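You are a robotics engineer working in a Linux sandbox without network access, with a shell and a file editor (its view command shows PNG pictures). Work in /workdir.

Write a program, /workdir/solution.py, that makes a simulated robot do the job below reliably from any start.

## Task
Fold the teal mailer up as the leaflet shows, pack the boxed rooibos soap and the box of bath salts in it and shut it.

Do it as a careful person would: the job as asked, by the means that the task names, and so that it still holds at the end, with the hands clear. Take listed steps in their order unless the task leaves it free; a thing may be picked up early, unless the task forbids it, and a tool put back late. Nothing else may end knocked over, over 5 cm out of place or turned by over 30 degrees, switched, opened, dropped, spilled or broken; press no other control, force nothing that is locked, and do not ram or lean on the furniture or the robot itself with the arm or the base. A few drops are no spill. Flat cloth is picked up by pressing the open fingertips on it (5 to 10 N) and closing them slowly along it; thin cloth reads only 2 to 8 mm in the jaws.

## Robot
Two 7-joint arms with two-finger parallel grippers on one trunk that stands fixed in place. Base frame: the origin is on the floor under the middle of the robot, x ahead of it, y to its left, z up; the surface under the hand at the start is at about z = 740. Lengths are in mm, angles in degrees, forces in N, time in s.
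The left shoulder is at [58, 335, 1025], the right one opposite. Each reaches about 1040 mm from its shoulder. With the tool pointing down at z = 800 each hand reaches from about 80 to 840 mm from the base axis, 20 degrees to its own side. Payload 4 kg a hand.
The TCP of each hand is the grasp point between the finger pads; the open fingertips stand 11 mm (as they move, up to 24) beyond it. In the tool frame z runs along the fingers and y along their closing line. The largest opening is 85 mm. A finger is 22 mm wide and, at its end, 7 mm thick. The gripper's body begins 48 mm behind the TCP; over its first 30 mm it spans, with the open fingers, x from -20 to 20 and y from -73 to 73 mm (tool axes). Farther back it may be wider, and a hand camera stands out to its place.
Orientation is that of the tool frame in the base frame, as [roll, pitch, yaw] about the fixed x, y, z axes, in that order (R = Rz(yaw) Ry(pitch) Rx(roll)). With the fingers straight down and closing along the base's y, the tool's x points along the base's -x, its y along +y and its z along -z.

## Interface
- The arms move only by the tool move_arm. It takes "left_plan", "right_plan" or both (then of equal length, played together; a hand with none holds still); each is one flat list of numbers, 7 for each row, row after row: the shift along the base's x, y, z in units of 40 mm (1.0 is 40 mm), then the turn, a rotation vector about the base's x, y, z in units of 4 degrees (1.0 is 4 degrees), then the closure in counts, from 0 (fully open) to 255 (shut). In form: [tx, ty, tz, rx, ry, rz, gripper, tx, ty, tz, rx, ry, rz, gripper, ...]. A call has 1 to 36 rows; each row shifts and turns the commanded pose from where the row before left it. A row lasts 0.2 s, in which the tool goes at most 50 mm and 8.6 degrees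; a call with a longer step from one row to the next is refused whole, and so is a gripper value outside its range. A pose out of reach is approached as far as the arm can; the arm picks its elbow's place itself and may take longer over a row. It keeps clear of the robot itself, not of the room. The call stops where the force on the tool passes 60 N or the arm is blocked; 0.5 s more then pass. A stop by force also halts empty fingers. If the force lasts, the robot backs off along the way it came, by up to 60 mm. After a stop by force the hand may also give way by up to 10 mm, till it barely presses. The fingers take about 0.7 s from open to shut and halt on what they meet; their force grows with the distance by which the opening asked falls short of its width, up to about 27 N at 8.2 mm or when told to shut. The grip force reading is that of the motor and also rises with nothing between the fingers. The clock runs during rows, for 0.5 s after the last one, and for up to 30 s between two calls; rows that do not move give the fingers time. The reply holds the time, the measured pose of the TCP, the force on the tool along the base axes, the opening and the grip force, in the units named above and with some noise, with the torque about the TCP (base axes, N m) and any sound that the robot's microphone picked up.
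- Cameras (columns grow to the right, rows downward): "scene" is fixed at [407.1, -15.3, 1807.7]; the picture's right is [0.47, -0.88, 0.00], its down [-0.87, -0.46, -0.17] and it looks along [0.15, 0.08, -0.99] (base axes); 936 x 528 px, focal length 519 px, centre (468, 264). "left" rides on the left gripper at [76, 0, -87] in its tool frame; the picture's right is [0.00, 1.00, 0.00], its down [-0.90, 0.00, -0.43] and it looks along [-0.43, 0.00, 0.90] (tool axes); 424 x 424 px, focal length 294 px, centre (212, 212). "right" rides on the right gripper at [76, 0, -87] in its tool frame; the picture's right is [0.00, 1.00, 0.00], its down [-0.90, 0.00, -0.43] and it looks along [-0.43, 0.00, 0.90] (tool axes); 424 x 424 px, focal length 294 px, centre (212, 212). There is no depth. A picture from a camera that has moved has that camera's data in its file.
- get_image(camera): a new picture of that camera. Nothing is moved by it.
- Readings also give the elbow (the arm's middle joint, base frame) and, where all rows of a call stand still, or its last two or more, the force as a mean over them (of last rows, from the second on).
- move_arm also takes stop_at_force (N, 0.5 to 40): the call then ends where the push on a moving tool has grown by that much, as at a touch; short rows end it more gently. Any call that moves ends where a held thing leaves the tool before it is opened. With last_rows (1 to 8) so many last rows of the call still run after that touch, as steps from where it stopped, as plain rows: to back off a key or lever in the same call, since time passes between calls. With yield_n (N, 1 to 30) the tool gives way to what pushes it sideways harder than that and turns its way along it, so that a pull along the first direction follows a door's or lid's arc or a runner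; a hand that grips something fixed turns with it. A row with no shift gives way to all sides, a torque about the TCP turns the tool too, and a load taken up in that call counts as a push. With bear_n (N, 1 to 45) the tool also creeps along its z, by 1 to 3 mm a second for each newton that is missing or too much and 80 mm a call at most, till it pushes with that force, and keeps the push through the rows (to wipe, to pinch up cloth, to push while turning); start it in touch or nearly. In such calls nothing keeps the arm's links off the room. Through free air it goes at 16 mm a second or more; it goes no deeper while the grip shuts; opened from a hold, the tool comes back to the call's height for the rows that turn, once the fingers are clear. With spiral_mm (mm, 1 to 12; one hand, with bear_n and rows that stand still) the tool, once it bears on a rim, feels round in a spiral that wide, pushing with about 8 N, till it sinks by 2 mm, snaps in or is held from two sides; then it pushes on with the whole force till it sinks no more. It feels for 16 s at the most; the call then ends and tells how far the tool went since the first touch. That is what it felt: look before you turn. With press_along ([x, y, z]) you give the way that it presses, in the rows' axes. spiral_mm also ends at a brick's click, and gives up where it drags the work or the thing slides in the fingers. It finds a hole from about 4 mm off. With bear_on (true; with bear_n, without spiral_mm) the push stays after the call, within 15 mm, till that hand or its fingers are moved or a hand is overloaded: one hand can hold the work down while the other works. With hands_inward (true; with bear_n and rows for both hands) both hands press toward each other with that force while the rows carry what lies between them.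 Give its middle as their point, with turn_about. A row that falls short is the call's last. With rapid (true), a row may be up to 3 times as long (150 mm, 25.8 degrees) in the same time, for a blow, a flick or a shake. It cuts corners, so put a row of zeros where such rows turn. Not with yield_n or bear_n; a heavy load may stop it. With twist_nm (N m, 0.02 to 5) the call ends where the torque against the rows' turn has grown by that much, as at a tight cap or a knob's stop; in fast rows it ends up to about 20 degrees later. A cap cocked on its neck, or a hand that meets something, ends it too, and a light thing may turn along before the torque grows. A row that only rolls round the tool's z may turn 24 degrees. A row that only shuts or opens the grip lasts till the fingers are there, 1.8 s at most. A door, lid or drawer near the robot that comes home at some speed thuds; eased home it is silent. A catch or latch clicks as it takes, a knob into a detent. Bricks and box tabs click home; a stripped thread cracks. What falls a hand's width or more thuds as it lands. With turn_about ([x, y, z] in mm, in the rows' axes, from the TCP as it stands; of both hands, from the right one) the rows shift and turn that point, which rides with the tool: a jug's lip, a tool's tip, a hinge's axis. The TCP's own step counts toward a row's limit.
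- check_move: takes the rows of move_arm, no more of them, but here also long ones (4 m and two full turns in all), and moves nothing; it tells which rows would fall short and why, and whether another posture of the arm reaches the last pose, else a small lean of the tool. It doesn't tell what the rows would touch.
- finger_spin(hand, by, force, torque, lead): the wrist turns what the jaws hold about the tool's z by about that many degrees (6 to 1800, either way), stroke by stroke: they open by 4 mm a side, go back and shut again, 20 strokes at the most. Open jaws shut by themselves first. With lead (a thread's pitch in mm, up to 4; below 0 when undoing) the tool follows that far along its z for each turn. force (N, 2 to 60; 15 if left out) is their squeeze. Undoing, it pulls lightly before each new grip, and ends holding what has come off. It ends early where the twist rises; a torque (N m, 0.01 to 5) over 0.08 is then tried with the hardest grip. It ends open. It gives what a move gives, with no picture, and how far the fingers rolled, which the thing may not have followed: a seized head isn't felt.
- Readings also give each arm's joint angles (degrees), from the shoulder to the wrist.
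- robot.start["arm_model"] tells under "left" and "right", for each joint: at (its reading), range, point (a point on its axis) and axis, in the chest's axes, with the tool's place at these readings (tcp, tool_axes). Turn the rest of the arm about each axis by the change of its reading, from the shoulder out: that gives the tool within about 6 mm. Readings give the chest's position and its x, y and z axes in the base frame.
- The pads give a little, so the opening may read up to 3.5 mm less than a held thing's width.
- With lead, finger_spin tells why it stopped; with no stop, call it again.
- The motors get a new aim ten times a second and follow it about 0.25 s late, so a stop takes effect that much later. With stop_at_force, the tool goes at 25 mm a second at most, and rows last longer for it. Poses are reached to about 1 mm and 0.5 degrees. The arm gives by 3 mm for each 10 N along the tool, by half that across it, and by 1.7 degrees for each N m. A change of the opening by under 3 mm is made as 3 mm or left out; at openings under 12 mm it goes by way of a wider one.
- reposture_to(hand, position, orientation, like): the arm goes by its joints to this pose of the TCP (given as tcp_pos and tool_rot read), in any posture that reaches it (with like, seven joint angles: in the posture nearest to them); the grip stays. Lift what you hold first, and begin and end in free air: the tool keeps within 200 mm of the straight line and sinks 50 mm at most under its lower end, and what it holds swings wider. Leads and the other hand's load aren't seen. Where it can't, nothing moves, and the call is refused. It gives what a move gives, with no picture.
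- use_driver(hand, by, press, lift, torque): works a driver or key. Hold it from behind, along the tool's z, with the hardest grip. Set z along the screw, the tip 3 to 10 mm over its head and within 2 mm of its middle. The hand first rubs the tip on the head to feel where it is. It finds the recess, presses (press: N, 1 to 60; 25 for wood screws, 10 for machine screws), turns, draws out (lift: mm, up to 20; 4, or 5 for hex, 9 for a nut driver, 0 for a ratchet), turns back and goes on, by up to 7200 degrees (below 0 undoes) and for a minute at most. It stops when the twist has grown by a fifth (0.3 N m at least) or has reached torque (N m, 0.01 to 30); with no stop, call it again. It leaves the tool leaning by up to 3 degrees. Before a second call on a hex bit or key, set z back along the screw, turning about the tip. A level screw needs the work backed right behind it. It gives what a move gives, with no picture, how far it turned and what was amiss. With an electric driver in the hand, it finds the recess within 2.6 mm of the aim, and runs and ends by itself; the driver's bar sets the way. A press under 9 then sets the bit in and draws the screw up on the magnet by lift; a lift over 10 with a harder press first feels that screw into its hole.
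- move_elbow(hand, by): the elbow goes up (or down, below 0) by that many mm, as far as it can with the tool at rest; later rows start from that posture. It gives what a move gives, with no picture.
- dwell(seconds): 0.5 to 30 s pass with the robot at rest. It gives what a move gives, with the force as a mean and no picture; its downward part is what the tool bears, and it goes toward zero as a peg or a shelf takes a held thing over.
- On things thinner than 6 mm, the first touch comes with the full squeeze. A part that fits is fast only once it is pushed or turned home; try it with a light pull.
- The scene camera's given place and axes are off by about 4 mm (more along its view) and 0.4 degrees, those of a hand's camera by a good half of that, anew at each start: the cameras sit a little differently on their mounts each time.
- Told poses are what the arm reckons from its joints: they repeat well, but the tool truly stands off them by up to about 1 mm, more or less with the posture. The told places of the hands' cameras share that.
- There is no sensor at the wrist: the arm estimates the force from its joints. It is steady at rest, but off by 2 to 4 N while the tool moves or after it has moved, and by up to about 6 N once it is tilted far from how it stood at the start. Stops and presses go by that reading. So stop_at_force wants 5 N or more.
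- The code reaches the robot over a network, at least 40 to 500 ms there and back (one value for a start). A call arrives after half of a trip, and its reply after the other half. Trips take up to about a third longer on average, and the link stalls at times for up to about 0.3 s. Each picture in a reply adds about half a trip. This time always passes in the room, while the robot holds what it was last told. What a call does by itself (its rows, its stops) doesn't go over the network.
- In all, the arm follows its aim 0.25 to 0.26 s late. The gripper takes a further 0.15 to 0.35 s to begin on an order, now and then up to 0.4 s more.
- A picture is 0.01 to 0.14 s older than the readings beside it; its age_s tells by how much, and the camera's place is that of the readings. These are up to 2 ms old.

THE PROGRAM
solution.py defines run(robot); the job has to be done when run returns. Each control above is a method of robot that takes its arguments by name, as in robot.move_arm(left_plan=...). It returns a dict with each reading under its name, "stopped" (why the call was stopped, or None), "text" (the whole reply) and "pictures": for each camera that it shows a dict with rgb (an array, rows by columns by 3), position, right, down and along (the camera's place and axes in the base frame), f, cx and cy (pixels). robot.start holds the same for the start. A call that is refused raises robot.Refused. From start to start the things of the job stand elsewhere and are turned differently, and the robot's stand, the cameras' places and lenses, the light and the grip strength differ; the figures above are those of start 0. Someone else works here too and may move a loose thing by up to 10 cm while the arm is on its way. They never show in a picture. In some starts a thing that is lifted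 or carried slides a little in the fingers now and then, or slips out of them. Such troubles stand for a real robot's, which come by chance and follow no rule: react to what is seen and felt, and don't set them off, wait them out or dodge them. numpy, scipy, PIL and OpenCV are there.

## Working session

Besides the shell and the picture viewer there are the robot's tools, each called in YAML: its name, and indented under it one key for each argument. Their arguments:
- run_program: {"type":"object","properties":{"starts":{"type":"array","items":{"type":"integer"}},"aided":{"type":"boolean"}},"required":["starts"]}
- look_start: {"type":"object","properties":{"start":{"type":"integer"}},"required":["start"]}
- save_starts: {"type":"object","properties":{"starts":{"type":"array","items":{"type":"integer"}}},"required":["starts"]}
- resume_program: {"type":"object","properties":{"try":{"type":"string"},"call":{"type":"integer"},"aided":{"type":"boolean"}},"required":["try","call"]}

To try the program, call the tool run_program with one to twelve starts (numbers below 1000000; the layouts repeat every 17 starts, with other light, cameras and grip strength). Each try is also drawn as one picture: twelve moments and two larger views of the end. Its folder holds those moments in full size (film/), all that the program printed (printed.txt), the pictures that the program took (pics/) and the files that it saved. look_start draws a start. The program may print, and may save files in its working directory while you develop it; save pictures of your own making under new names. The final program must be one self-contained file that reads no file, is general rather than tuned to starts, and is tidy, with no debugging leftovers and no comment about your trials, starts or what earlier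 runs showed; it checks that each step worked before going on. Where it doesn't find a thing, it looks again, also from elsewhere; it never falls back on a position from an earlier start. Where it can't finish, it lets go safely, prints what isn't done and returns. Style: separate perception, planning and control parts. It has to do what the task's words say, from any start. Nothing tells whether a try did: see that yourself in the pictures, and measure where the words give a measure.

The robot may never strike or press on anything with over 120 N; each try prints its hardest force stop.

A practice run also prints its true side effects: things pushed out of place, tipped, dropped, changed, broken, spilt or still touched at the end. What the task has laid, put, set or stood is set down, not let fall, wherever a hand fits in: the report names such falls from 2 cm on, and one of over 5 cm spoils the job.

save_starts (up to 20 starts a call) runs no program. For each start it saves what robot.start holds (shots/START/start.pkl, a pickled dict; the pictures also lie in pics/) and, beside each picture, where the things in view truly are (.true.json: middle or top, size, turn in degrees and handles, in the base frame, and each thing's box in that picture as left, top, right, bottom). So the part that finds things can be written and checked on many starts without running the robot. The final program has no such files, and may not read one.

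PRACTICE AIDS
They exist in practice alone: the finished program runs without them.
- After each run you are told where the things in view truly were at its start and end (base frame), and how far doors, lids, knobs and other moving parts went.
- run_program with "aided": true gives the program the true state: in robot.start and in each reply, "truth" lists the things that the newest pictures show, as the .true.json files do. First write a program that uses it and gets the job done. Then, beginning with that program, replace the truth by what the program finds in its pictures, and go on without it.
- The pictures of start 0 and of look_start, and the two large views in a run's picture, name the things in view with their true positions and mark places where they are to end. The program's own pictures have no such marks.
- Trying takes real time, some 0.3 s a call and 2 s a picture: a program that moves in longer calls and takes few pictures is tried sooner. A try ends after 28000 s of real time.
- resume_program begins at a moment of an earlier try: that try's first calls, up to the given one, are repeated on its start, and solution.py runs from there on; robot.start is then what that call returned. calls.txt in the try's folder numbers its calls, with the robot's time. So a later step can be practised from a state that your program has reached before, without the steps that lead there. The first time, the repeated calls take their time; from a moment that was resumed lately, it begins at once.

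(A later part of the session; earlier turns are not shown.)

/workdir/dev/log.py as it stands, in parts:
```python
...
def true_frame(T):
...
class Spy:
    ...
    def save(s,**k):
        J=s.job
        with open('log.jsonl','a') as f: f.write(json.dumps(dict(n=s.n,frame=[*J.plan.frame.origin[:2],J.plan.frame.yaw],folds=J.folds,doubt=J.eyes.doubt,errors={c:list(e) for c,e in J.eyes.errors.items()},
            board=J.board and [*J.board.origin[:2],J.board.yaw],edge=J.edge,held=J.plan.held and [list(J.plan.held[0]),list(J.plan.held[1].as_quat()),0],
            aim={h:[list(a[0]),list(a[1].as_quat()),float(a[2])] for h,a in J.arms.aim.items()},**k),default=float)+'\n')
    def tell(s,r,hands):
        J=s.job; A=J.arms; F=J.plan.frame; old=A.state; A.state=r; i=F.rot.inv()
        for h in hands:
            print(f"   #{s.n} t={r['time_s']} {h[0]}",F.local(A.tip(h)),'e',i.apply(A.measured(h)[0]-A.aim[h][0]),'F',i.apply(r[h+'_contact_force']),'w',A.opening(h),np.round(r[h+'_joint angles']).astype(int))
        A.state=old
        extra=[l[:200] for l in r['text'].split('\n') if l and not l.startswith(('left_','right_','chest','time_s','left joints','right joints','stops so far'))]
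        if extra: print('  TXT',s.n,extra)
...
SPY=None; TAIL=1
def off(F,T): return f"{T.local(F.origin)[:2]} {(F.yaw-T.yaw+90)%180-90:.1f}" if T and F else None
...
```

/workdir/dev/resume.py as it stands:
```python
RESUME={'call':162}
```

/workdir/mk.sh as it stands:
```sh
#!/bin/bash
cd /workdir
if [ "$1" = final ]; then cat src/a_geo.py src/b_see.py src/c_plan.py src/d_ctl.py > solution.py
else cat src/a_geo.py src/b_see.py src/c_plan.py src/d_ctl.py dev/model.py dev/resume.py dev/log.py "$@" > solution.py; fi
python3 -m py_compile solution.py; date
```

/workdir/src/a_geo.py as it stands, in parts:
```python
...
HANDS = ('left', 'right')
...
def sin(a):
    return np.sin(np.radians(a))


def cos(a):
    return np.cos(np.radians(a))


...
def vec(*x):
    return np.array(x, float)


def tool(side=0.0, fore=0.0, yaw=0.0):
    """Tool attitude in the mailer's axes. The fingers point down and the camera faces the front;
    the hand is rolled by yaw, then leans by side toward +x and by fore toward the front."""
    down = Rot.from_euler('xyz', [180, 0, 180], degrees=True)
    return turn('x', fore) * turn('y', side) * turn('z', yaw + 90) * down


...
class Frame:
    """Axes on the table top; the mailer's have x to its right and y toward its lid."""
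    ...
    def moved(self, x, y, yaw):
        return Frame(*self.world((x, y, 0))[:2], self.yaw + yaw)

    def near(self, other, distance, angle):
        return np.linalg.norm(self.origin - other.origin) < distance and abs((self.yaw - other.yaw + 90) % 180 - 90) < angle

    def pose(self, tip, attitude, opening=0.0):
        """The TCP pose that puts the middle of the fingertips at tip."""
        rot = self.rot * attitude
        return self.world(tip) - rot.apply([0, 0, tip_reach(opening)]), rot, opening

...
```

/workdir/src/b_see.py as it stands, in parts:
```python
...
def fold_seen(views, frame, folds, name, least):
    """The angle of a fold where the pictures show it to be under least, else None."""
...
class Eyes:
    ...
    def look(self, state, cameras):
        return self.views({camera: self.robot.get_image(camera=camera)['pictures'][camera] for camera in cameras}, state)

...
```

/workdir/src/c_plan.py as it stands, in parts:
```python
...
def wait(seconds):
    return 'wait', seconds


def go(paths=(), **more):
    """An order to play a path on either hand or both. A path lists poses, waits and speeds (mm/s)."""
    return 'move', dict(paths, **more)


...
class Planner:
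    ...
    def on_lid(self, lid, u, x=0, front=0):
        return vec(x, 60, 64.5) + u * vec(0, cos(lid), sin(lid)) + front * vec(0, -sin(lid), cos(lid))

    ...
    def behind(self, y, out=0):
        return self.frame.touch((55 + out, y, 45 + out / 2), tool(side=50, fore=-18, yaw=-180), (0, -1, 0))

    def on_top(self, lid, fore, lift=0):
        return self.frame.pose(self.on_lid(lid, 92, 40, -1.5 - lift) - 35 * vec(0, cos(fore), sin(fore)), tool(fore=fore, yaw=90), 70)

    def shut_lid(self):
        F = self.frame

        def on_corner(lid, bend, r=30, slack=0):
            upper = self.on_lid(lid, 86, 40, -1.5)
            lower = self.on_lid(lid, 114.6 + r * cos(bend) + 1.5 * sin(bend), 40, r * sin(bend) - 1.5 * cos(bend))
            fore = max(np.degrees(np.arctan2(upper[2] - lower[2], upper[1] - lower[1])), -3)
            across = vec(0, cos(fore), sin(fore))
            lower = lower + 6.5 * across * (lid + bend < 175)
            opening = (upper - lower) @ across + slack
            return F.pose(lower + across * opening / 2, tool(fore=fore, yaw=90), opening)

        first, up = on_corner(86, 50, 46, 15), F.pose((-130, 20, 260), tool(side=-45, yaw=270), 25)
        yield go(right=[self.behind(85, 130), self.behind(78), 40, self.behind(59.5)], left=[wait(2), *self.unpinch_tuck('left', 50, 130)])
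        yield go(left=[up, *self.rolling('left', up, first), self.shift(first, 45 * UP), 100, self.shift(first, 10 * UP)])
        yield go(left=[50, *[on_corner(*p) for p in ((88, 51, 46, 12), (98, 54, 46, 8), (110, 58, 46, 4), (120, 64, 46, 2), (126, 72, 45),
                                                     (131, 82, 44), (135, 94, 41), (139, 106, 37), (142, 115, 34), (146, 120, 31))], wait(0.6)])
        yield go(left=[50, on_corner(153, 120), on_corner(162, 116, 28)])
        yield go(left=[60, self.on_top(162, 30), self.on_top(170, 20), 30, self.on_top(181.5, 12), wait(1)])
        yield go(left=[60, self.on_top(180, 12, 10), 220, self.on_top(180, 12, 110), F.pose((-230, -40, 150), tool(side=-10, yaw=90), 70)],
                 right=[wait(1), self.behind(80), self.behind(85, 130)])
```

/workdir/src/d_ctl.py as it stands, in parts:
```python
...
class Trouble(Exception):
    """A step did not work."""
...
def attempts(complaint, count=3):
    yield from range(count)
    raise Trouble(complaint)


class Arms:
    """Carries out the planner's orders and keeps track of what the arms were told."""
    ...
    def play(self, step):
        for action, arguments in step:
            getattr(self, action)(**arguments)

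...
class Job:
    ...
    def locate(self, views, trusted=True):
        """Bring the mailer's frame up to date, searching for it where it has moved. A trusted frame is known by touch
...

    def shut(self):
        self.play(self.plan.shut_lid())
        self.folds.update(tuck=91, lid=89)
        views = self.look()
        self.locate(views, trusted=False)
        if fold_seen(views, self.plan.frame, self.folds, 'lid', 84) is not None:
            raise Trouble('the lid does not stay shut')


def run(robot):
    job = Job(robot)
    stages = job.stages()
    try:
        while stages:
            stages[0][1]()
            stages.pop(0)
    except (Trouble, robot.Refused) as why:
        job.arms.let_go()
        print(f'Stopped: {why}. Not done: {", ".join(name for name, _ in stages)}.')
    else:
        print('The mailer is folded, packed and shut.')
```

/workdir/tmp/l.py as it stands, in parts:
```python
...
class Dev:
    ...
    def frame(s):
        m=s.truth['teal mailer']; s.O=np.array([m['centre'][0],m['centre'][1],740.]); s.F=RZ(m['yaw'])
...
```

resume_program:
  try: "085_start1012"
  call: 162
  aided: true

```text
start 1012: the program ran to its end; ended at 468 s after 13 calls; force stops 0; side effects: none; picture: runs/086_start1012/film.png
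truly, at the start (base frame, mm): teal mailer middle [478.0, 96.0, 741.0], turned -107.0 degrees; boxed rooibos soap middle [383.0, -211.0, 757.0], turned -129.0 degrees; teal mailer inside top [482.0, 94.0, 743.0], turned -107.0 degrees; box of bath salts middle [455.0, -269.0, 757.0], turned -129.0 degrees; toiletries board middle [419.0, -240.0, 744.0], turned -129.0 degrees; teal mailer front wall middle [391.0, 122.0, 741.0], turned to 0.0 degrees (shut 90.0, open 0.0); teal mailer right inner wall middle [420.0, -95.0, 741.0], turned to 0.0 degrees (shut 90.0, open 0.0); teal mailer left front ear middle [427.0, 237.0, 741.0], turned to -0.0 degrees (shut 90.0, open 0.0); teal mailer left outer wall middle [515.0, 220.0, 741.0], turned to -0.0 degrees (shut 90.0, open 0.0); teal mailer back wall middle [565.0, 69.0, 741.0], turned to -0.0 degrees (shut 90.0, open 0.0); teal mailer right wall top middle [430.0, -62.0, 741.0], turned to 0.0 degrees (shut 90.0, open 0.0); teal mailer right front ear middle [357.0, 5.0, 741.0], turned to -0.0 degrees (shut 90.0, open 0.0); teal mailer left wall top middle [525.0, 253.0, 741.0], turned to 0.0 degrees (shut 90.0, open 0.0); teal mailer right outer wall middle [440.0, -29.0, 741.0], turned to -0.0 degrees (shut 90.0, open 0.0); teal mailer right back ear middle [528.0, -46.0, 741.0], turned to 0.0 degrees (shut 90.0, open 0.0); teal mailer left back ear middle [598.0, 186.0, 741.0], turned to 0.0 degrees (shut 90.0, open 0.0)
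truly, at the end (base frame, mm): teal mailer middle [547.0, 134.0, 741.0], turned -91.0 degrees; teal mailer inside top [551.0, 134.0, 743.0], turned -91.0 degrees; teal mailer right back ear middle [578.0, 38.0, 771.0], turned to 89.5 degrees (shut 90.0, open 0.0); teal mailer right wall top middle [546.0, 39.0, 805.0], turned to 88.5 degrees (shut 90.0, open 0.0); teal mailer left wall top middle [548.0, 229.0, 804.0], turned to 90.7 degrees (shut 90.0, open 0.0); teal mailer right outer wall middle [546.0, 35.0, 773.0], turned to 89.6 degrees (shut 90.0, open 0.0); teal mailer right lid wing middle [546.0, 47.0, 781.0], turned to 90.5 degrees (shut 90.0, open 0.0); teal mailer right inner wall middle [546.0, 42.0, 774.0], turned to 90.9 degrees (shut 90.0, open 0.0); teal mailer left front ear middle [515.0, 229.0, 772.0], turned to 89.5 degrees (shut 90.0, open 0.0); teal mailer left outer wall middle [548.0, 232.0, 773.0], turned to 89.6 degrees (shut 90.0, open 0.0); teal mailer left lid wing middle [548.0, 221.0, 781.0], turned to 90.8 degrees (shut 90.0, open 0.0); teal mailer left inner wall middle [548.0, 225.0, 773.0], turned to 88.7 degrees (shut 90.0, open 0.0); teal mailer right front ear middle [513.0, 39.0, 772.0], turned to 89.5 degrees (shut 90.0, open 0.0); teal mailer left back ear middle [580.0, 229.0, 771.0], turned to 89.5 degrees (shut 90.0, open 0.0); teal mailer back wall middle [606.0, 133.0, 773.0], turned to 91.1 degrees (shut 90.0, open 0.0); teal mailer lid middle [547.0, 134.0, 804.0], turned to 89.3 degrees (shut 90.0, open 0.0)
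truly, parts that move: teal mailer front wall turns from 90 (shut) to 0 (open) degrees: 0 at the start, 0 to 137.3 on the way, 89.2 at the end; teal mailer right inner wall turns from 90 (shut) to 0 (open) degrees: 0 at the start, 0 to 132.1 on the way, 90.9 at the end; teal mailer left front ear turns from 90 (shut) to 0 (open) degrees: -0 at the start, -4.1 to 148.1 on the way, 89.5 at the end; teal mailer left outer wall turns from 90 (shut) to 0 (open) degrees: -0 at the start, -0.1 to 90.5 on the way, 89.6 at the end; teal mailer back wall turns from 90 (shut) to 0 (open) degrees: -0 at the start, -0 to 135.3 on the way, 91.1 at the end; teal mailer right wall top turns from 90 (shut) to 0 (open) degrees: 0 at the start, -1.7 to 91.1 on the way, 88.5 at the end; teal mailer right front ear turns from 90 (shut) to 0 (open) degrees: -0 at the start, -4.1 to 147 on the way, 89.5 at the end; teal mailer left wall top turns from 90 (shut) to 0 (open) degrees: 0 at the start, -1.4 to 91.6 on the way, 90.7 at the end
The mailer is folded, packed and shut.
```

```bash
cd /workdir && cat runs/086*/dev.txt | cut -c1-200 | tail -50; grep -A40 'step shut_lid' runs/084_start185/dev.txt | cut -c1-160 | head -14
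```

```text
frame [549.6 133.4 740.3] -89.43713769047349
  see #163 lbe=90 liw=89 llw=91 low=90 lwt=91 lid=-6 rbe=90 riw=91 rlw=91 row=90 rwt=88 tf=52 [('soap', array([-29.6,   4.7,  13. ]), 90, 0), ('salts', array([36.4,  4. , 12. ]), 90, 0)]
      true [ 0.7 -0.9] -0.3 0
   #164 t=444.7 l [-127.5   50.2  197.1] e [2.5 0.8 0.3] F [-1.2  0.2  1. ] w 24.8 [-54  82 -61  75 -22  70 -18]
   #164 t=444.7 r [54.5 71.6 46.2] e [-0.5 -0.1  1.2] F [0.7 3.2 0.3] w 0.0 [ 16  69   7  57 -63  73   9]
  see #165 bw=90 fw=90 llw=91 lwt=91 lid=-5 rbe=90 rfe=90 riw=91 rlw=91 row=90 rwt=88 tf=49 [('soap', array([-30.6,   4.7,  12. ]), 89, 0), ('salts', array([35.4,  5.1, 12. ]), 89, 0)]
      true [-0.5 -0.6] -0.6 0
   #166 t=452.3 l [ 42.5  63.4 220.4] e [ 2.5 -0.6 -0.1] F [0.7 0.6 2.2] w 44.0 [  3  60 -71  46  53 100  42]
  see #167 bw=90 fw=90 lbe=90 llw=91 lid=-5 rbe=90 rfe=90 riw=91 rlw=91 row=90 rwt=88 tf=49 [('soap', array([-30.6,   4.7,  12. ]), 89, 0), ('salts', array([35.4,  5.1, 12. ]), 89, 0)]
      true [-0.5 -0.6] -0.6 0
   #168 t=458.6 l [ 42.4 -25.8 106.2] e [ 2.4 -1.1  0.4] F [ 1.2 -1.2  4.2] w 33.5 [ -2  47 -63 114  88  59 -20]
  see #169 bw=90 fw=90 lfe=90 llw=91 lwt=91 lid=55 rbe=90 rfe=90 riw=91 rlw=91 row=90 rwt=88 tf=116 [('salts', array([36.4,  6. , 12. ]), 89, 0)]
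      true [-0.4  0.4] -0.6 0
   #170 t=460.8 l [ 42.3 -35.   83.5] e [ 2.2 -0.9  1.1] F [ 1.9 -0.2  4.1] w 34.8 [  6  50 -57 124 106  65 -43]
  see #171 bw=91 fw=90 lfe=90 liw=89 llw=91 lwt=91 lid=69 rbe=90 rfe=90 riw=91 rlw=91 row=90 rwt=88 tf=112 []
      true [-0.4  0.4] -0.6 0
   #172 t=464.2 l [ 42.4 -66.5  57.7] e [ 2.3 -0.1  1.3] F [ 1.4 -0.4  3.5] w 70.5 [ -5  55 -65 107  73  60  -3]
  see #173 bw=91 fw=89 lfe=90 liw=89 llw=91 lwt=91 lid=89 rbe=90 rfe=90 riw=91 rlw=90 row=90 rwt=88 tf=90 []
      true [-0.7 -2.5] -1.3 0
   #174 t=467.7 l [-228.2  -40.4  150.8] e [ 1.7 -0.4  0.7] F [ 2.6 -0.2  0.2] w 70.5 [-53  61 -87  96  53  78  50]
   #174 t=467.7 r [185.2  96.8 110. ] e [ 0.2 -0.4  0.1] F [0.7 1.5 0.4] w 0.0 [  6  65  10  54 -59  86  10]
  see #175 bw=91 lbe=90 lfe=90 liw=89 llw=91 low=90 lwt=91 lid=89 rbe=90 rfe=90 riw=91 rlw=90 row=90 rwt=88 []
      true [-0.6 -2.6] -1.2 0
The mailer is folded, packed and shut.
step shut_lid #166
   #167 t=424.1 l [-130.2   49.9  196.6] e [-0.2  0.6 -0.2] F [-1.8 -0.9  0.2] w 24.8 [-51  83 -62  70 -20  74 -20]
   #167 t=424.1 r [54.1 71.8 45.5] e [-0.9  0.2  0.5] F [-0.9 -0.   1.5] w 0.0 [ 19  69  15  59 -71  76  12]
   #168 t=430.5 l [ 40.6  64.3 220.4] e [ 0.6  0.3 -0.1] F [-0.4 -0.5  1.4] w 43.9 [  5  62 -74  43  58 103  44]
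   #169 t=436.3 l [ 40.7 -24.8 106.8] e [ 0.7 -0.2  1. ] F [-3.  -3.9  4.9] w 33.1 [ -4  51 -68 114  91  64 -18]
   #170 t=437.7 l [ 40.8 -34.1  83.1] e [ 0.8 -0.   0.8] F [-0.9 -1.5  5.1] w 33.5 [  3  53 -62 124 108  69 -39]
   #171 t=441.5 l [ 41.1 -66.   57.2] e [1.  0.3 0.7] F [ 0.9 -1.3  3.7] w 70.6 [ -6  59 -69 106  76  64  -2]
   #172 t=445.2 l [-228.8  -39.9  149.7] e [ 1.3  0.1 -0.4] F [-1.1 -0.5 -0.5] w 70.6 [-50  64 -89  93  56  82  50]
   #172 t=445.2 r [184.4  97.3 109.6] e [-0.6  0.2 -0.4] F [-0.3 -0.   1.4] w 0.0 [  8  64  18  58 -65  88  12]
  see #175 bw=91 fw=89 liw=91 low=90 lwt=88 lid=90 rlw=91 row=90 rwt=88 tf=90 []
   fit_mailer ['s', 'l', 'r'] was [1.6 2.9] -0.0 now [-1.9  1. ] 0.0 share 0.98 moved [-3.5 -1.8] 0.0 1.0s
   fold_seen lid None 0.0s
The mailer is folded, packed and shut.
```

```bash
cd /workdir && cat > dev/x11.py <<'E'
def custom(job, stages):
    def t():
        A=job.arms; P=job.plan; P.frame=Frame(549.6,133.4,-89.44)
        job.folds={'left outer':90}
        print(A.robot.robot.start['text'])
        SPY.tell(A.state,HANDS)
        v=job.look(); T=SPY.truth
        print('      true',off(true_frame(T),P.frame),T.get('teal mailer',{}).get('tilt'))
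    return [('t',t)]
Arms.let_go=lambda s:None
E
echo "RESUME={'call':166}" > dev/resume.py; ./mk.sh dev/x11.py
```

```text
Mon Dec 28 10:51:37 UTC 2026
```

resume_program:
  try: "085_start1012"
  call: 166
  aided: true

```text
start 1012: the program ran to its end; ended at 460 s after 3 calls; force stops 0; side effects: gift mailer back is still touched; gift mailer flap is still touched; picture: runs/087_start1012/film.png
truly, at the start (base frame, mm): teal mailer middle [478.0, 96.0, 741.0], turned -107.0 degrees; boxed rooibos soap middle [383.0, -211.0, 757.0], turned -129.0 degrees; teal mailer inside top [482.0, 94.0, 743.0], turned -107.0 degrees; box of bath salts middle [455.0, -269.0, 757.0], turned -129.0 degrees; toiletries board middle [419.0, -240.0, 744.0], turned -129.0 degrees; teal mailer front wall middle [391.0, 122.0, 741.0], turned to 0.0 degrees (shut 90.0, open 0.0); teal mailer right inner wall middle [420.0, -95.0, 741.0], turned to 0.0 degrees (shut 90.0, open 0.0); teal mailer left front ear middle [427.0, 237.0, 741.0], turned to -0.0 degrees (shut 90.0, open 0.0); teal mailer left outer wall middle [515.0, 220.0, 741.0], turned to -0.0 degrees (shut 90.0, open 0.0); teal mailer back wall middle [565.0, 69.0, 741.0], turned to -0.0 degrees (shut 90.0, open 0.0); teal mailer right wall top middle [430.0, -62.0, 741.0], turned to 0.0 degrees (shut 90.0, open 0.0); teal mailer right front ear middle [357.0, 5.0, 741.0], turned to -0.0 degrees (shut 90.0, open 0.0); teal mailer left wall top middle [525.0, 253.0, 741.0], turned to 0.0 degrees (shut 90.0, open 0.0); teal mailer right outer wall middle [440.0, -29.0, 741.0], turned to -0.0 degrees (shut 90.0, open 0.0); teal mailer right back ear middle [528.0, -46.0, 741.0], turned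 to 0.0 degrees (shut 90.0, open 0.0); teal mailer left back ear middle [598.0, 186.0, 741.0], turned to 0.0 degrees (shut 90.0, open 0.0)
truly, at the end (base frame, mm): teal mailer middle [551.0, 133.0, 741.0], turned -90.0 degrees; boxed rooibos soap middle [556.0, 164.0, 752.0], turned 0.0 degrees; box of bath salts middle [557.0, 97.0, 752.0], turned 1.0 degrees; teal mailer tuck flap middle [512.0, 133.0, 842.0], turned to 118.3 degrees (shut 90.0, open 0.0); teal mailer right back ear middle [584.0, 38.0, 771.0], turned to 89.5 degrees (shut 90.0, open 0.0); teal mailer lid middle [562.0, 133.0, 837.0], turned to 54.4 degrees (shut 90.0, open 0.0); teal mailer right lid wing middle [548.0, 47.0, 819.0], turned to 90.6 degrees (shut 90.0, open 0.0); teal mailer right wall top middle [551.0, 38.0, 805.0], turned to 88.5 degrees (shut 90.0, open 0.0); teal mailer back wall middle [610.0, 133.0, 773.0], turned to 90.7 degrees (shut 90.0, open 0.0); teal mailer right outer wall middle [551.0, 35.0, 773.0], turned to 89.6 degrees (shut 90.0, open 0.0); teal mailer front wall middle [492.0, 133.0, 773.0], turned to 89.9 degrees (shut 90.0, open 0.0); teal mailer right front ear middle [518.0, 38.0, 772.0], turned to 89.5 degrees (shut 90.0, open 0.0); teal mailer left lid wing middle [548.0, 220.0, 819.0], turned to 90.8 degrees (shut 90.0, open 0.0); teal mailer left wall top middle [551.0, 229.0, 804.0], turned to 90.7 degrees (shut 90.0, open 0.0); teal mailer left inner wall middle [551.0, 225.0, 773.0], turned to 88.7 degrees (shut 90.0, open 0.0); teal mailer left outer wall middle [551.0, 232.0, 773.0], turned to 89.6 degrees (shut 90.0, open 0.0)
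truly, parts that move: teal mailer front wall turns from 90 (shut) to 0 (open) degrees: 0 at the start, 0 to 89.9 on the way, 89.9 at the end; teal mailer right inner wall turns from 90 (shut) to 0 (open) degrees: 0 at the start, 0 to 0 on the way, 0 at the end; teal mailer left front ear turns from 90 (shut) to 0 (open) degrees: -0 at the start, -0 to -0 on the way, -0 at the end; teal mailer left outer wall turns from 90 (shut) to 0 (open) degrees: -0 at the start, -0 to 89.6 on the way, 89.6 at the end; teal mailer back wall turns from 90 (shut) to 0 (open) degrees: -0 at the start, -0 to 91 on the way, 90.7 at the end; teal mailer right wall top turns from 90 (shut) to 0 (open) degrees: 0 at the start, 0 to 88.5 on the way, 88.5 at the end; teal mailer right front ear turns from 90 (shut) to 0 (open) degrees: -0 at the start, -0 to 89.5 on the way, 89.5 at the end; teal mailer left wall top turns from 90 (shut) to 0 (open) degrees: 0 at the start, 0 to 90.7 on the way, 90.7 at the end
The mailer is folded, packed and shut.
```

```bash
cd /workdir && cat runs/087*/dev.txt | cut -c1-250 | tail -50; ls runs/087*/pics
```

```text
time_s: 459.1
left_tcp_pos: [514.0, 90.5, 867.2]
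left_tool_rot: [-150.4, -0.1, -89.4]
left_contact_force: [-3.2, -2.4, 3.1]
left_ft_torque: [0.28, 0.37, -0.06]
left_opening: 32.8
left_finger_force: 1.4
left_joint angles: [-1.5, 46.8, -62.5, 114.2, 88.1, 59.1, -19.7]
left_elbow: [361.9, 347.1, 1316.9]
right_tcp_pos: [627.2, 59.0, 800.4]
right_tool_rot: [-130.2, 17.8, 0.7]
right_contact_force: [2.5, 0.3, 1.6]
right_ft_torque: [-0.14, 0.02, 0.21]
right_opening: 0.0
right_finger_force: 18.5
right_joint angles: [16.4, 69.4, 7.2, 56.3, -63.2, 73.4, 9.2]
right_elbow: [440.1, -224.0, 1172.1]
left joints allow a turn about the tool's z of: [190.0, -150.0]
right joints allow a turn about the tool's z of: [180.0, -210.0]
chest position: [-0.2, 0.0, 1024.8]
chest axes: [[1.0, 0.0, 0.0001], [0.0, 1.0, 0.0], [-0.0001, 0.0, 1.0]]
   #166 t=459.1 l [ 42.6 -24.4 106.8] e [0. 0. 0.] F [ 2.4 -3.2  3.1] w 32.8 [ -2  47 -62 114  88  59 -20]
   #166 t=459.1 r [56.7 72.  45.5] e [0. 0. 0.] F [-0.3  2.5  1.6] w 0.0 [ 16  69   7  56 -63  73   9]
  see #169 bw=91 fw=90 liw=89 llw=91 low=90 lwt=91 lid=54 rbe=90 rfe=90 rlw=91 row=90 rwt=88 tf=118 [('soap', array([-30.5,   6.7,  12. ]), 89, 0), ('salts', array([36.5,  7. , 12. ]), 90, 0)]
      true [0.2 1.4] -0.6 0
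The mailer is folded, packed and shut.
205_scene.json
205_scene.png
206_left.json
206_left.png
207_right.json
207_right.png
```

```bash
cd /workdir; cat > dev/x11.py <<'E'
def custom(job, stages):
    def t():
        A=job.arms; P=job.plan; P.frame=Frame(549.6,133.4,-89.44).moved(2,0,0)
        job.folds={'left outer':90}
        def see(*c):
            v=job.look(*c); T=SPY.truth
            print('      true',off(true_frame(T),P.frame),T.get('teal mailer',{}).get('tilt'))
        steps=list(P.shut_lid())
        A.aim['left']=(*A.aim['left'][:2],steps[2][1]['left'][-2][2]); A.aim['right']=(*A.aim['right'][:2],0)
        print(A.aim['left'], steps[2][1]['left'][-2], [round(x[2],1) for s in steps[2:5] for x in s[1]['left'] if isinstance(x,tuple) and len(x)==3])
        for action,args in steps[3:]:
            getattr(A,action)(**args); see('scene')
    return [('t',t)]
Arms.let_go=lambda s:None
E
./mk.sh dev/x11.py
```

```text
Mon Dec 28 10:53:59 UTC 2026
```

resume_program:
  try: "085_start1012"
  call: 166
  aided: true

```text
start 1012: the program ran to its end; ended at 469 s after 7 calls; force stops 0; side effects: none; picture: runs/088_start1012/film.png
truly, at the start (base frame, mm): teal mailer middle [478.0, 96.0, 741.0], turned -107.0 degrees; boxed rooibos soap middle [383.0, -211.0, 757.0], turned -129.0 degrees; teal mailer inside top [482.0, 94.0, 743.0], turned -107.0 degrees; box of bath salts middle [455.0, -269.0, 757.0], turned -129.0 degrees; toiletries board middle [419.0, -240.0, 744.0], turned -129.0 degrees; teal mailer front wall middle [391.0, 122.0, 741.0], turned to 0.0 degrees (shut 90.0, open 0.0); teal mailer right inner wall middle [420.0, -95.0, 741.0], turned to 0.0 degrees (shut 90.0, open 0.0); teal mailer left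 front ear middle [427.0, 237.0, 741.0], turned to -0.0 degrees (shut 90.0, open 0.0); teal mailer left outer wall middle [515.0, 220.0, 741.0], turned to -0.0 degrees (shut 90.0, open 0.0); teal mailer back wall middle [565.0, 69.0, 741.0], turned to -0.0 degrees (shut 90.0, open 0.0); teal mailer right wall top middle [430.0, -62.0, 741.0], turned to 0.0 degrees (shut 90.0, open 0.0); teal mailer right front ear middle [357.0, 5.0, 741.0], turned to -0.0 degrees (shut 90.0, open 0.0); teal mailer left wall top middle [525.0, 253.0, 741.0], turned to 0.0 degrees (shut 90.0, open 0.0); teal mailer right outer wall middle [440.0, -29.0, 741.0], turned to -0.0 degrees (shut 90.0, open 0.0); teal mailer right back ear middle [528.0, -46.0, 741.0], turned to 0.0 degrees (shut 90.0, open 0.0); teal mailer left back ear middle [598.0, 186.0, 741.0], turned to 0.0 degrees (shut 90.0, open 0.0)
truly, at the end (base frame, mm): teal mailer middle [464.0, 133.0, 741.0], turned -90.0 degrees; teal mailer left wall top middle [464.0, 228.0, 805.0], turned to 90.1 degrees (shut 90.0, open 0.0); teal mailer left lid wing middle [463.0, 220.0, 789.0], turned to 90.8 degrees (shut 90.0, open 0.0); teal mailer left outer wall middle [464.0, 231.0, 773.0], turned to 89.6 degrees (shut 90.0, open 0.0); teal mailer right wall top middle [464.0, 38.0, 805.0], turned to 88.0 degrees (shut 90.0, open 0.0); teal mailer right outer wall middle [464.0, 34.0, 773.0], turned to 89.6 degrees (shut 90.0, open 0.0); teal mailer right lid wing middle [463.0, 46.0, 789.0], turned to 90.5 degrees (shut 90.0, open 0.0); teal mailer lid middle [467.0, 133.0, 812.0], turned to 82.9 degrees (shut 90.0, open 0.0); teal mailer back wall middle [523.0, 133.0, 773.0], turned to 89.3 degrees (shut 90.0, open 0.0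); mailer leaflet middle [904.0, 37.0, 873.0], turned -90.0 degrees; teal mailer tuck flap middle [409.0, 133.0, 792.0], turned to 94.9 degrees (shut 90.0, open 0.0); teal mailer front wall middle [404.0, 133.0, 773.0], turned to 88.5 degrees (shut 90.0, open 0.0); toiletries board middle [420.0, -241.0, 744.0], turned -129.0 degrees; small orange t-shirt middle [862.0, 496.0, 773.0], its own corners (two of the hem, then the upper outer ends) [[797.0, 490.0, 741.0], [845.0, 493.0, 741.0], [895.0, 396.0, 741.0], [808.0, 569.0, 741.0]], the middle of its top edge [942.0, 483.0, 742.0], 19% lying open
truly, parts that move: teal mailer front wall turns from 90 (shut) to 0 (open) degrees: 0 at the start, 0 to 89.9 on the way, 88.5 at the end; teal mailer right inner wall turns from 90 (shut) to 0 (open) degrees: 0 at the start, 0 to 0 on the way, 0 at the end; teal mailer left front ear turns from 90 (shut) to 0 (open) degrees: -0 at the start, -0 to -0 on the way, -0 at the end; teal mailer left outer wall turns from 90 (shut) to 0 (open) degrees: -0 at the start, -0 to 89.6 on the way, 89.6 at the end; teal mailer back wall turns from 90 (shut) to 0 (open) degrees: -0 at the start, -0 to 91 on the way, 89.3 at the end; teal mailer right wall top turns from 90 (shut) to 0 (open) degrees: 0 at the start, 0 to 88.5 on the way, 88 at the end; teal mailer right front ear turns from 90 (shut) to 0 (open) degrees: -0 at the start, -0 to -0 on the way, -0 at the end; teal mailer left wall top turns from 90 (shut) to 0 (open) degrees: 0 at the start, 0 to 90.7 on the way, 90.1 at the end
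The mailer is folded, packed and shut.
```

```bash
cd /workdir && cat runs/088*/dev.txt | cut -c1-330 | tail -50
```

```text
(array([514. ,  90.5, 867.2]), Rotation.from_matrix(array([[ 0. , -0.9,  0.5],
                            [-1. , -0. ,  0. ],
                            [ 0. , -0.5, -0.9]])), np.float64(32.46467837814905)) (array([513.8,  91. , 866.2]), Rotation.from_matrix(array([[ 0. , -0.9,  0.5],
                            [-1. , -0. ,  0. ],
                            [-0. , -0.5, -0.9]])), np.float64(32.46467837814905)) [np.float64(42.8), np.float64(49.5), np.float64(55.3), np.float64(64.7), np.float64(61.7), np.float64(57.7), np.float64(50.5), np.float64(42.4), np.float64(36.5), np.float64(32.5), np.float64(31.9), np.float64(32.5), 70, 70, 70]
   #167 t=460.6 l [ 39.3 -32.2  83.1] e [-0.8  1.8  0.6] F [ 3.  -1.6  4.3] w 34.8 [  7  50 -56 124 107  65 -43]
  see #168 bw=91 fw=90 liw=89 llw=91 lwt=91 lid=69 rlw=91 row=90 rwt=88 tf=116 [('salts', array([34.5,  8. , 12. ]), 90, 0)]
      true [-2.4  1.4] -0.6 0
   #169 t=464.1 l [ 39.5 -63.2  62.6] e [-0.5  3.1  5.3] F [-1.9 -1.1 16.3] w 73.2 [ -4  54 -64 107  72  59  -3]
  see #170 bw=89 fw=86 liw=89 llw=91 lwt=90 lid=86 rlw=90 row=90 rwt=88 tf=92 []
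      true [ -3.  -32.6] -0.6 None
   #171 t=465.9 l [ 39.3 -64.6 111.3] e [272.1 -28.1 -38.7] F [ 0.5 -0.  -0.6] w 69.5 [ -6  50 -69 104  66  64   2]
   #171 t=465.9 r [54.9 71.7 45. ] e [-130.2  -25.4  -64.9] F [-0.9  1.2  0.9] w 0.0 [ 16  69   7  56 -63  73   9]
  TXT 171 ['stopped in row 4 (left hand): the held thing left the tool; the commanded pose is now the measured one']
   #172 t=469.1 l [-228.8  -39.4  149.6] e [ 1.2  0.5 -0.2] F [0.1 0.7 0.7] w 69.5 [-52  60 -86  96  52  77  50]
   #172 t=469.1 r [185.2  97.2 109.6] e [ 0.2  0.2 -0.4] F [0.9 0.2 0.8] w 0.0 [  5  65   9  54 -58  86  10]
  see #173 bw=89 fw=88 liw=89 llw=91 lwt=90 lid=83 rlw=90 row=90 rwt=88 tf=95 []
      true [ -2.5 -85.6] -0.6 None
The mailer is folded, packed and shut.
```

```bash
cd /workdir && python3 - <<'E'
p='src/c_plan.py'; s=open(p).read()
s=s.replace("- 35 * vec(0, cos(fore), sin(fore)), tool(fore=fore, yaw=90), 70)","- 24 * vec(0, cos(fore), sin(fore)), tool(fore=fore, yaw=90), 48)")
i=s.index("        yield go(left=[60, self.on_top(162, 30)")
s=s[:i]+'''        yield from self.press_lid(162)
        yield go(right=[self.behind(80), self.behind(85, 130)])

    def over_lid(self, lid):
        yield go(left=[self.on_top(lid, 18, 60), 100, self.on_top(lid, 18, 8)])

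    def press_lid(self, lid):
        """The rear finger presses the lid home; the front one passes high over the front wall, so as not to catch on it."""
        yield go(left=[60, self.on_top(lid, 18), self.on_top(172, 14), 30, self.on_top(181.5, 12), wait(1)])
        yield go(left=[60, self.on_top(180, 12, 10), 220, self.on_top(180, 12, 110), self.frame.pose((-230, -40, 150), tool(side=-10, yaw=90), 48)])
'''
open(p,'w').write(s)
p='src/d_ctl.py'; s=open(p).read()
i=s.index("    def shut(self):"); j=s.index("def run(robot):")
s=s[:i]+'''    def shut(self):
        """The lid is pressed again where it stands ajar, or where the mailer has slid from under the finger."""
        self.play(self.plan.shut_lid())
        self.folds.update(tuck=91, lid=89)
        for _ in attempts('the lid does not stay shut'):
            pressed, views = self.plan.frame, self.look()
            self.locate(views, trusted=False)
            ajar = fold_seen(views, self.plan.frame, self.folds, 'lid', 84)
            if ajar is None and self.plan.frame.near(pressed, 12, 5):
                return
            if ajar is not None and ajar < 50:
                raise Trouble('the lid has sprung open')
            self.play(self.plan.over_lid(85 + (ajar or 80)))
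            self.play(self.plan.press_lid(85 + (ajar or 80)))


'''+s[j:]
open(p,'w').write(s)
E
cat > dev/x11.py <<'E'
DY=0
def custom(job, stages):
    def t():
        A=job.arms; P=job.plan; P.frame=Frame(549.6,133.4,-89.44).moved(2,0,0)
        job.folds={'front': 90, 'back': 90, 'lid': -5, 'tuck':50,'left wing':92,'right wing':92, **{f'{hand} {part}': 90 for hand in HANDS for part in ('outer', 'top', 'inner', 'front ear', 'back ear')}}
        steps=list(P.shut_lid())
        A.aim['left']=(*A.aim['left'][:2],steps[2][1]['left'][-2][2]); A.aim['right']=(*A.aim['right'][:2],0)
        P.shut_lid=lambda:iter(steps[3:])
        job.shut()
    return [('t',t)]
Arms.let_go=lambda s:None
E
./mk.sh dev/x11.py
```

```text
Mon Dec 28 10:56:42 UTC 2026
```

resume_program:
  try: "085_start1012"
  call: 166
  aided: true

```text
start 1012: the program ran to its end; ended at 471 s after 7 calls; force stops 0; side effects: none; picture: runs/089_start1012/film.png
truly, at the start (base frame, mm): teal mailer middle [478.0, 96.0, 741.0], turned -107.0 degrees; boxed rooibos soap middle [383.0, -211.0, 757.0], turned -129.0 degrees; teal mailer inside top [482.0, 94.0, 743.0], turned -107.0 degrees; box of bath salts middle [455.0, -269.0, 757.0], turned -129.0 degrees; toiletries board middle [419.0, -240.0, 744.0], turned -129.0 degrees; teal mailer front wall middle [391.0, 122.0, 741.0], turned to 0.0 degrees (shut 90.0, open 0.0); teal mailer right inner wall middle [420.0, -95.0, 741.0], turned to 0.0 degrees (shut 90.0, open 0.0); teal mailer left front ear middle [427.0, 237.0, 741.0], turned to -0.0 degrees (shut 90.0, open 0.0); teal mailer left outer wall middle [515.0, 220.0, 741.0], turned to -0.0 degrees (shut 90.0, open 0.0); teal mailer back wall middle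 [565.0, 69.0, 741.0], turned to -0.0 degrees (shut 90.0, open 0.0); teal mailer right wall top middle [430.0, -62.0, 741.0], turned to 0.0 degrees (shut 90.0, open 0.0); teal mailer right front ear middle [357.0, 5.0, 741.0], turned to -0.0 degrees (shut 90.0, open 0.0); teal mailer left wall top middle [525.0, 253.0, 741.0], turned to 0.0 degrees (shut 90.0, open 0.0); teal mailer right outer wall middle [440.0, -29.0, 741.0], turned to -0.0 degrees (shut 90.0, open 0.0); teal mailer right back ear middle [528.0, -46.0, 741.0], turned to 0.0 degrees (shut 90.0, open 0.0); teal mailer left back ear middle [598.0, 186.0, 741.0], turned to 0.0 degrees (shut 90.0, open 0.0)
truly, at the end (base frame, mm): teal mailer right wall top middle [550.0, 40.0, 805.0], turned to 88.4 degrees (shut 90.0, open 0.0); teal mailer right outer wall middle [550.0, 36.0, 773.0], turned to 89.6 degrees (shut 90.0, open 0.0); teal mailer left wall top middle [551.0, 230.0, 804.0], turned to 90.6 degrees (shut 90.0, open 0.0); teal mailer right lid wing middle [550.0, 48.0, 780.0], turned to 90.5 degrees (shut 90.0, open 0.0); teal mailer left outer wall middle [551.0, 233.0, 773.0], turned to 89.6 degrees (shut 90.0, open 0.0); teal mailer left inner wall middle [551.0, 226.0, 773.0], turned to 88.8 degrees (shut 90.0, open 0.0); teal mailer back wall middle [609.0, 135.0, 773.0], turned to 91.1 degrees (shut 90.0, open 0.0); teal mailer lid middle [551.0, 135.0, 803.0], turned to 90.1 degrees (shut 90.0, open 0.0); teal mailer tuck flap middle [494.0, 135.0, 774.0], turned to 89.5 degrees (shut 90.0, open 0.0); mailer leaflet middle [904.0, 37.0, 873.0], turned -90.0 degrees; teal mailer front wall middle [491.0, 135.0, 773.0], turned to 89.3 degrees (shut 90.0, open 0.0); toiletries board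 middle [420.0, -241.0, 744.0], turned -129.0 degrees; small orange t-shirt middle [862.0, 496.0, 773.0], its own corners (two of the hem, then the upper outer ends) [[797.0, 490.0, 741.0], [845.0, 493.0, 741.0], [895.0, 396.0, 741.0], [808.0, 569.0, 741.0]], the middle of its top edge [942.0, 483.0, 742.0], 19% lying open
truly, parts that move: teal mailer front wall turns from 90 (shut) to 0 (open) degrees: 0 at the start, 0 to 89.9 on the way, 89.3 at the end; teal mailer right inner wall turns from 90 (shut) to 0 (open) degrees: 0 at the start, 0 to 0 on the way, 0 at the end; teal mailer left front ear turns from 90 (shut) to 0 (open) degrees: -0 at the start, -0 to -0 on the way, -0 at the end; teal mailer left outer wall turns from 90 (shut) to 0 (open) degrees: -0 at the start, -0 to 89.6 on the way, 89.6 at the end; teal mailer back wall turns from 90 (shut) to 0 (open) degrees: -0 at the start, -0 to 91.1 on the way, 91.1 at the end; teal mailer right wall top turns from 90 (shut) to 0 (open) degrees: 0 at the start, 0 to 88.5 on the way, 88.4 at the end; teal mailer right front ear turns from 90 (shut) to 0 (open) degrees: -0 at the start, -0 to -0 on the way, -0 at the end; teal mailer left wall top turns from 90 (shut) to 0 (open) degrees: 0 at the start, 0 to 90.7 on the way, 90.6 at the end
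The mailer is folded, packed and shut.
```

```bash
cd /workdir && cat runs/089*/dev.txt | cut -c1-230 | tail -50
```

```text
step - #166
   #167 t=460.6 l [ 39.3 -32.2  83.1] e [-0.8  1.8  0.6] F [ 3.  -1.6  4.3] w 34.8 [  7  50 -56 124 107  65 -43]
   #168 t=464.0 l [ 39.4 -53.3  58.2] e [-0.6  2.  -0.5] F [0.5 1.2 4.2] w 48.5 [ -5  55 -65 105  72  61  -2]
   #169 t=467.8 l [-230.5  -38.   148.5] e [-0.4  1.9 -1.5] F [ 2.9 -0.9  1.6] w 48.0 [-52  60 -86  95  53  77  50]
   #170 t=470.3 r [184.2  96.9 109. ] e [-0.7 -0.2 -1. ] F [-1.   1.6 -0.4] w 0.0 [  6  65   9  54 -59  86  10]
  see #173 bw=91 fw=89 liw=89 low=90 lwt=91 lid=90 rlw=90 row=90 rwt=88 tf=90 []
   fit_mailer ['s', 'l', 'r'] was [ 3.6 -0.6] 0.8 now [ 2.4 -1.3] 0.0 share 0.99 moved [-1.2 -0.7] -0.8 1.3s
   fold_seen lid None 0.1s
The mailer is folded, packed and shut.
```

```bash
cd /workdir && python3 - <<'E'
s=open('dev/x11.py').read()
s=s.replace("        P.shut_lid=lambda:iter(steps[3:])","""        old=lambda lid,fore,lift=0:P.frame.pose(P.on_lid(lid, 92, 40, -1.5 - lift) - 35 * vec(0, cos(fore), sin(fore)), tool(fore=fore, yaw=90), 70)
        P.shut_lid=lambda:iter([steps[3],go(left=[60,old(162,34),old(170,30),30,old(172,24),wait(1)]),go(left=[60,old(172,12,10),220,old(180,12,110),P.frame.pose((-230, -40, 150), tool(side=-10, yaw=90), 70)]),steps[-1]])""")
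open('dev/x12.py','w').write(s)
E
./mk.sh dev/x12.py
```

```text
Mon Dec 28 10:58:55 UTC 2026
```

resume_program:
  try: "085_start1012"
  call: 166
  aided: true

```text
start 1012: the program ran to its end; ended at 481 s after 13 calls; force stops 0; side effects: none; picture: runs/090_start1012/film.png
truly, at the start (base frame, mm): teal mailer middle [478.0, 96.0, 741.0], turned -107.0 degrees; boxed rooibos soap middle [383.0, -211.0, 757.0], turned -129.0 degrees; teal mailer inside top [482.0, 94.0, 743.0], turned -107.0 degrees; box of bath salts middle [455.0, -269.0, 757.0], turned -129.0 degrees; toiletries board middle [419.0, -240.0, 744.0], turned -129.0 degrees; teal mailer front wall middle [391.0, 122.0, 741.0], turned to 0.0 degrees (shut 90.0, open 0.0); teal mailer right inner wall middle [420.0, -95.0, 741.0], turned to 0.0 degrees (shut 90.0, open 0.0); teal mailer left front ear middle [427.0, 237.0, 741.0], turned to -0.0 degrees (shut 90.0, open 0.0); teal mailer left outer wall middle [515.0, 220.0, 741.0], turned to -0.0 degrees (shut 90.0, open 0.0); teal mailer back wall middle [565.0, 69.0, 741.0], turned to -0.0 degrees (shut 90.0, open 0.0); teal mailer right wall top middle [430.0, -62.0, 741.0], turned to 0.0 degrees (shut 90.0, open 0.0); teal mailer right front ear middle [357.0, 5.0, 741.0], turned to -0.0 degrees (shut 90.0, open 0.0); teal mailer left wall top middle [525.0, 253.0, 741.0], turned to 0.0 degrees (shut 90.0, open 0.0); teal mailer right outer wall middle [440.0, -29.0, 741.0], turned to -0.0 degrees (shut 90.0, open 0.0); teal mailer right back ear middle [528.0, -46.0, 741.0], turned to 0.0 degrees (shut 90.0, open 0.0); teal mailer left back ear middle [598.0, 186.0, 741.0], turned to 0.0 degrees (shut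 90.0, open 0.0)
truly, at the end (base frame, mm): teal mailer middle [517.0, 135.0, 741.0], turned -90.0 degrees; teal mailer left wall top middle [516.0, 230.0, 804.0], turned to 90.5 degrees (shut 90.0, open 0.0); teal mailer right wall top middle [517.0, 39.0, 805.0], turned to 88.3 degrees (shut 90.0, open 0.0); teal mailer left outer wall middle [516.0, 233.0, 773.0], turned to 89.6 degrees (shut 90.0, open 0.0); teal mailer right outer wall middle [517.0, 36.0, 773.0], turned to 89.6 degrees (shut 90.0, open 0.0); teal mailer left inner wall middle [516.0, 226.0, 773.0], turned to 88.9 degrees (shut 90.0, open 0.0); teal mailer right lid wing middle [518.0, 48.0, 779.0], turned to 90.5 degrees (shut 90.0, open 0.0); teal mailer back wall middle [575.0, 135.0, 773.0], turned to 90.4 degrees (shut 90.0, open 0.0); teal mailer lid middle [518.0, 135.0, 803.0], turned to 91.2 degrees (shut 90.0, open 0.0); mailer leaflet middle [904.0, 37.0, 873.0], turned -90.0 degrees; teal mailer tuck flap middle [460.0, 134.0, 773.0], turned to 88.3 degrees (shut 90.0, open 0.0); teal mailer front wall middle [457.0, 134.0, 773.0], turned to 89.2 degrees (shut 90.0, open 0.0); toiletries board middle [420.0, -241.0, 744.0], turned -129.0 degrees; small orange t-shirt middle [862.0, 496.0, 773.0], its own corners (two of the hem, then the upper outer ends) [[797.0, 490.0, 741.0], [845.0, 493.0, 741.0], [895.0, 396.0, 741.0], [808.0, 569.0, 741.0]], the middle of its top edge [942.0, 483.0, 742.0], 19% lying open
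truly, parts that move: teal mailer front wall turns from 90 (shut) to 0 (open) degrees: 0 at the start, 0 to 89.9 on the way, 89.2 at the end; teal mailer right inner wall turns from 90 (shut) to 0 (open) degrees: 0 at the start, 0 to 0 on the way, 0 at the end; teal mailer left front ear turns from 90 (shut) to 0 (open) degrees: -0 at the start, -0 to -0 on the way, -0 at the end; teal mailer left outer wall turns from 90 (shut) to 0 (open) degrees: -0 at the start, -0 to 89.6 on the way, 89.6 at the end; teal mailer back wall turns from 90 (shut) to 0 (open) degrees: -0 at the start, -0 to 91 on the way, 90.4 at the end; teal mailer right wall top turns from 90 (shut) to 0 (open) degrees: 0 at the start, 0 to 88.5 on the way, 88.3 at the end; teal mailer right front ear turns from 90 (shut) to 0 (open) degrees: -0 at the start, -0 to -0 on the way, -0 at the end; teal mailer left wall top turns from 90 (shut) to 0 (open) degrees: 0 at the start, 0 to 90.7 on the way, 90.5 at the end
The mailer is folded, packed and shut.
```

```bash
cd /workdir && cat runs/090*/dev.txt | cut -c1-230 | tail -50
```

```text
step - #166
   #167 t=460.6 l [ 39.3 -32.2  83.1] e [-0.8  1.8  0.6] F [ 3.  -1.6  4.3] w 34.8 [  7  50 -56 124 107  65 -43]
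   #168 t=463.1 l [ 39.  -59.9  67.1] e [-0.9  3.3  1.6] F [-0.7  3.4  9.1] w 73.2 [  1  50 -60 117  89  57 -23]
   #169 t=466.9 l [-229.5  -37.6  148.8] e [ 0.5  2.3 -0.9] F [ 2.2 -0.7 -0.9] w 69.2 [-52  60 -86  96  53  77  50]
   #170 t=468.5 r [185.5  96.4 109.3] e [ 0.5 -0.7 -0.7] F [0.6 2.1 0.8] w 0.0 [  6  65  10  54 -59  86  10]
  see #173 bw=90 fw=88 low=90 lwt=90 lid=75 rlw=90 row=90 rwt=88 tf=100 []
   fit_mailer ['s', 'l', 'r'] was [ 3.4 32.8] 0.2 now [3.  2.1] 0.2 share 0.95 moved [ -0.5 -30.7] -0.0 1.3s
   fold_seen lid 74 0.1s
step over_lid #173
   #174 t=473.9 l [ 39.9 -43.1  97.4] e [-0.1  2.2 -1.6] F [ 2.3 -1.2  3. ] w 48.0 [ -5  49 -68 112  75  61 -10]
step press_lid #174
   #175 t=476.8 l [ 40.  -53.1  57.8] e [ 0.   2.3 -0.9] F [0.5 0.4 2.9] w 48.5 [ -4  54 -66 110  74  60  -7]
   #176 t=479.9 l [-230.7  -37.8  148.4] e [-0.7  2.2 -1.6] F [-1.  -0.1  0.5] w 48.0 [-56  60 -90 101  53  77  47]
  see #179 bw=90 fw=89 liw=89 low=90 lwt=90 lid=91 rlw=90 row=90 rwt=88 tf=88 []
   fit_mailer ['s', 'l', 'r'] was [2.9 2.1] 0.2 now [ 2.6 -1.4] -0.0 share 0.99 moved [-0.3 -3.5] -0.2 1.3s
   fold_seen lid None 0.1s
The mailer is folded, packed and shut.
```

```bash
cd /workdir && cat > dev/seq.py <<'E'
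"""seq.py run : the calls as one compact string (number of moves between looks)"""
import sys,re
for r in sys.argv[1:]:
    out=[];n=0;prev=None
    for l in open(f'runs/{r}/calls.txt'):
        m=re.match(r'\s*(\d+) ([\d.]+) s (\w+)',l)
        if not m: continue
        k='L' if m[3]=='get_image' else 'm'
        if k!=prev and prev: out.append(f'{n}' if prev=='m' else 'L'*n+f'@{t:.0f}'); n=0
        n+=1; prev=k; t=float(m[2])
    out.append(f'{n}' if prev=='m' else 'L'*n+f'@{t:.0f}'); print(r,' '.join(out))
E
python3 dev/seq.py 085_start1011 085_start1004; ls runs/085_start1004/pics | grep png | tail -34 | tr '\n' ' '
```

```text
085_start1011 1 LLL@5 3 LLL@16 7 LLLLL@43 11 LL@85 4 LL@103 8 LL@134 8 LL@163 14 LLL@214 15 LL@260 11 L@297 1 L@300 3 L@306 1 LLL@311 1 L@315 6 L@328 1 L@331 3 L@337 1 LLL@342 1 L@345 5 LLL@358 11 LL@398 5 LL@418 6 LLL@443
085_start1004 1 LLL@5 3 LLL@14 7 LLLLL@42 11 LL@85 4 LL@103 8 LL@132 8 LL@160 19 LLL@232 16 LL@282 10 L@320 1 L@323 3 L@329 1 LLL@333 1 L@337 6 L@350 1 L@353 3 L@360 3 L@366 4 L@373 1 L@375 4 L@382 1 L@384 3 L@391 1 LLL@394 1 L@397 5 LLL@411 11 LL@449 5 LL@469 7 LLL@495
107_left.png 108_right.png 128_scene.png 129_left.png 142_right.png 144_right.png 148_right.png 151_scene.png 152_left.png 153_right.png 155_right.png 163_right.png 165_right.png 169_right.png 173_right.png 179_right.png 181_right.png 186_right.png 188_right.png 193_right.png 195_scene.png 196_left.png 197_right.png 199_right.png 205_scene.png 206_left.png 207_right.png 220_scene.png 221_left.png 227_scene.png 228_right.png 237_scene.png 238_left.png 239_right.png 
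```

```bash
cd /workdir && cat > dev/m.py <<'E'
import sys
from PIL import Image,ImageDraw
r=sys.argv[1]; N=sys.argv[2:]; W=min(len(N),5); m=Image.new('RGB',(300*W,300*((len(N)+W-1)//W)))
import glob
for i,n in enumerate(N):
    p=glob.glob(f'runs/{r}/pics/{int(n):03d}_*.png')[0]; im=Image.open(p).convert('RGB')
    if im.width>500: im=im.crop((240,60,680,500))
    im=im.resize((300,300)); ImageDraw.Draw(im).text((4,4),n,fill='yellow'); m.paste(im,(300*(i%W),300*(i//W)))
m.save('tmp/m1.png')
E
python3 dev/m.py 085_start1004 163 165 169 173 179 181 186 188 193 205
```

```text
(no output)
```

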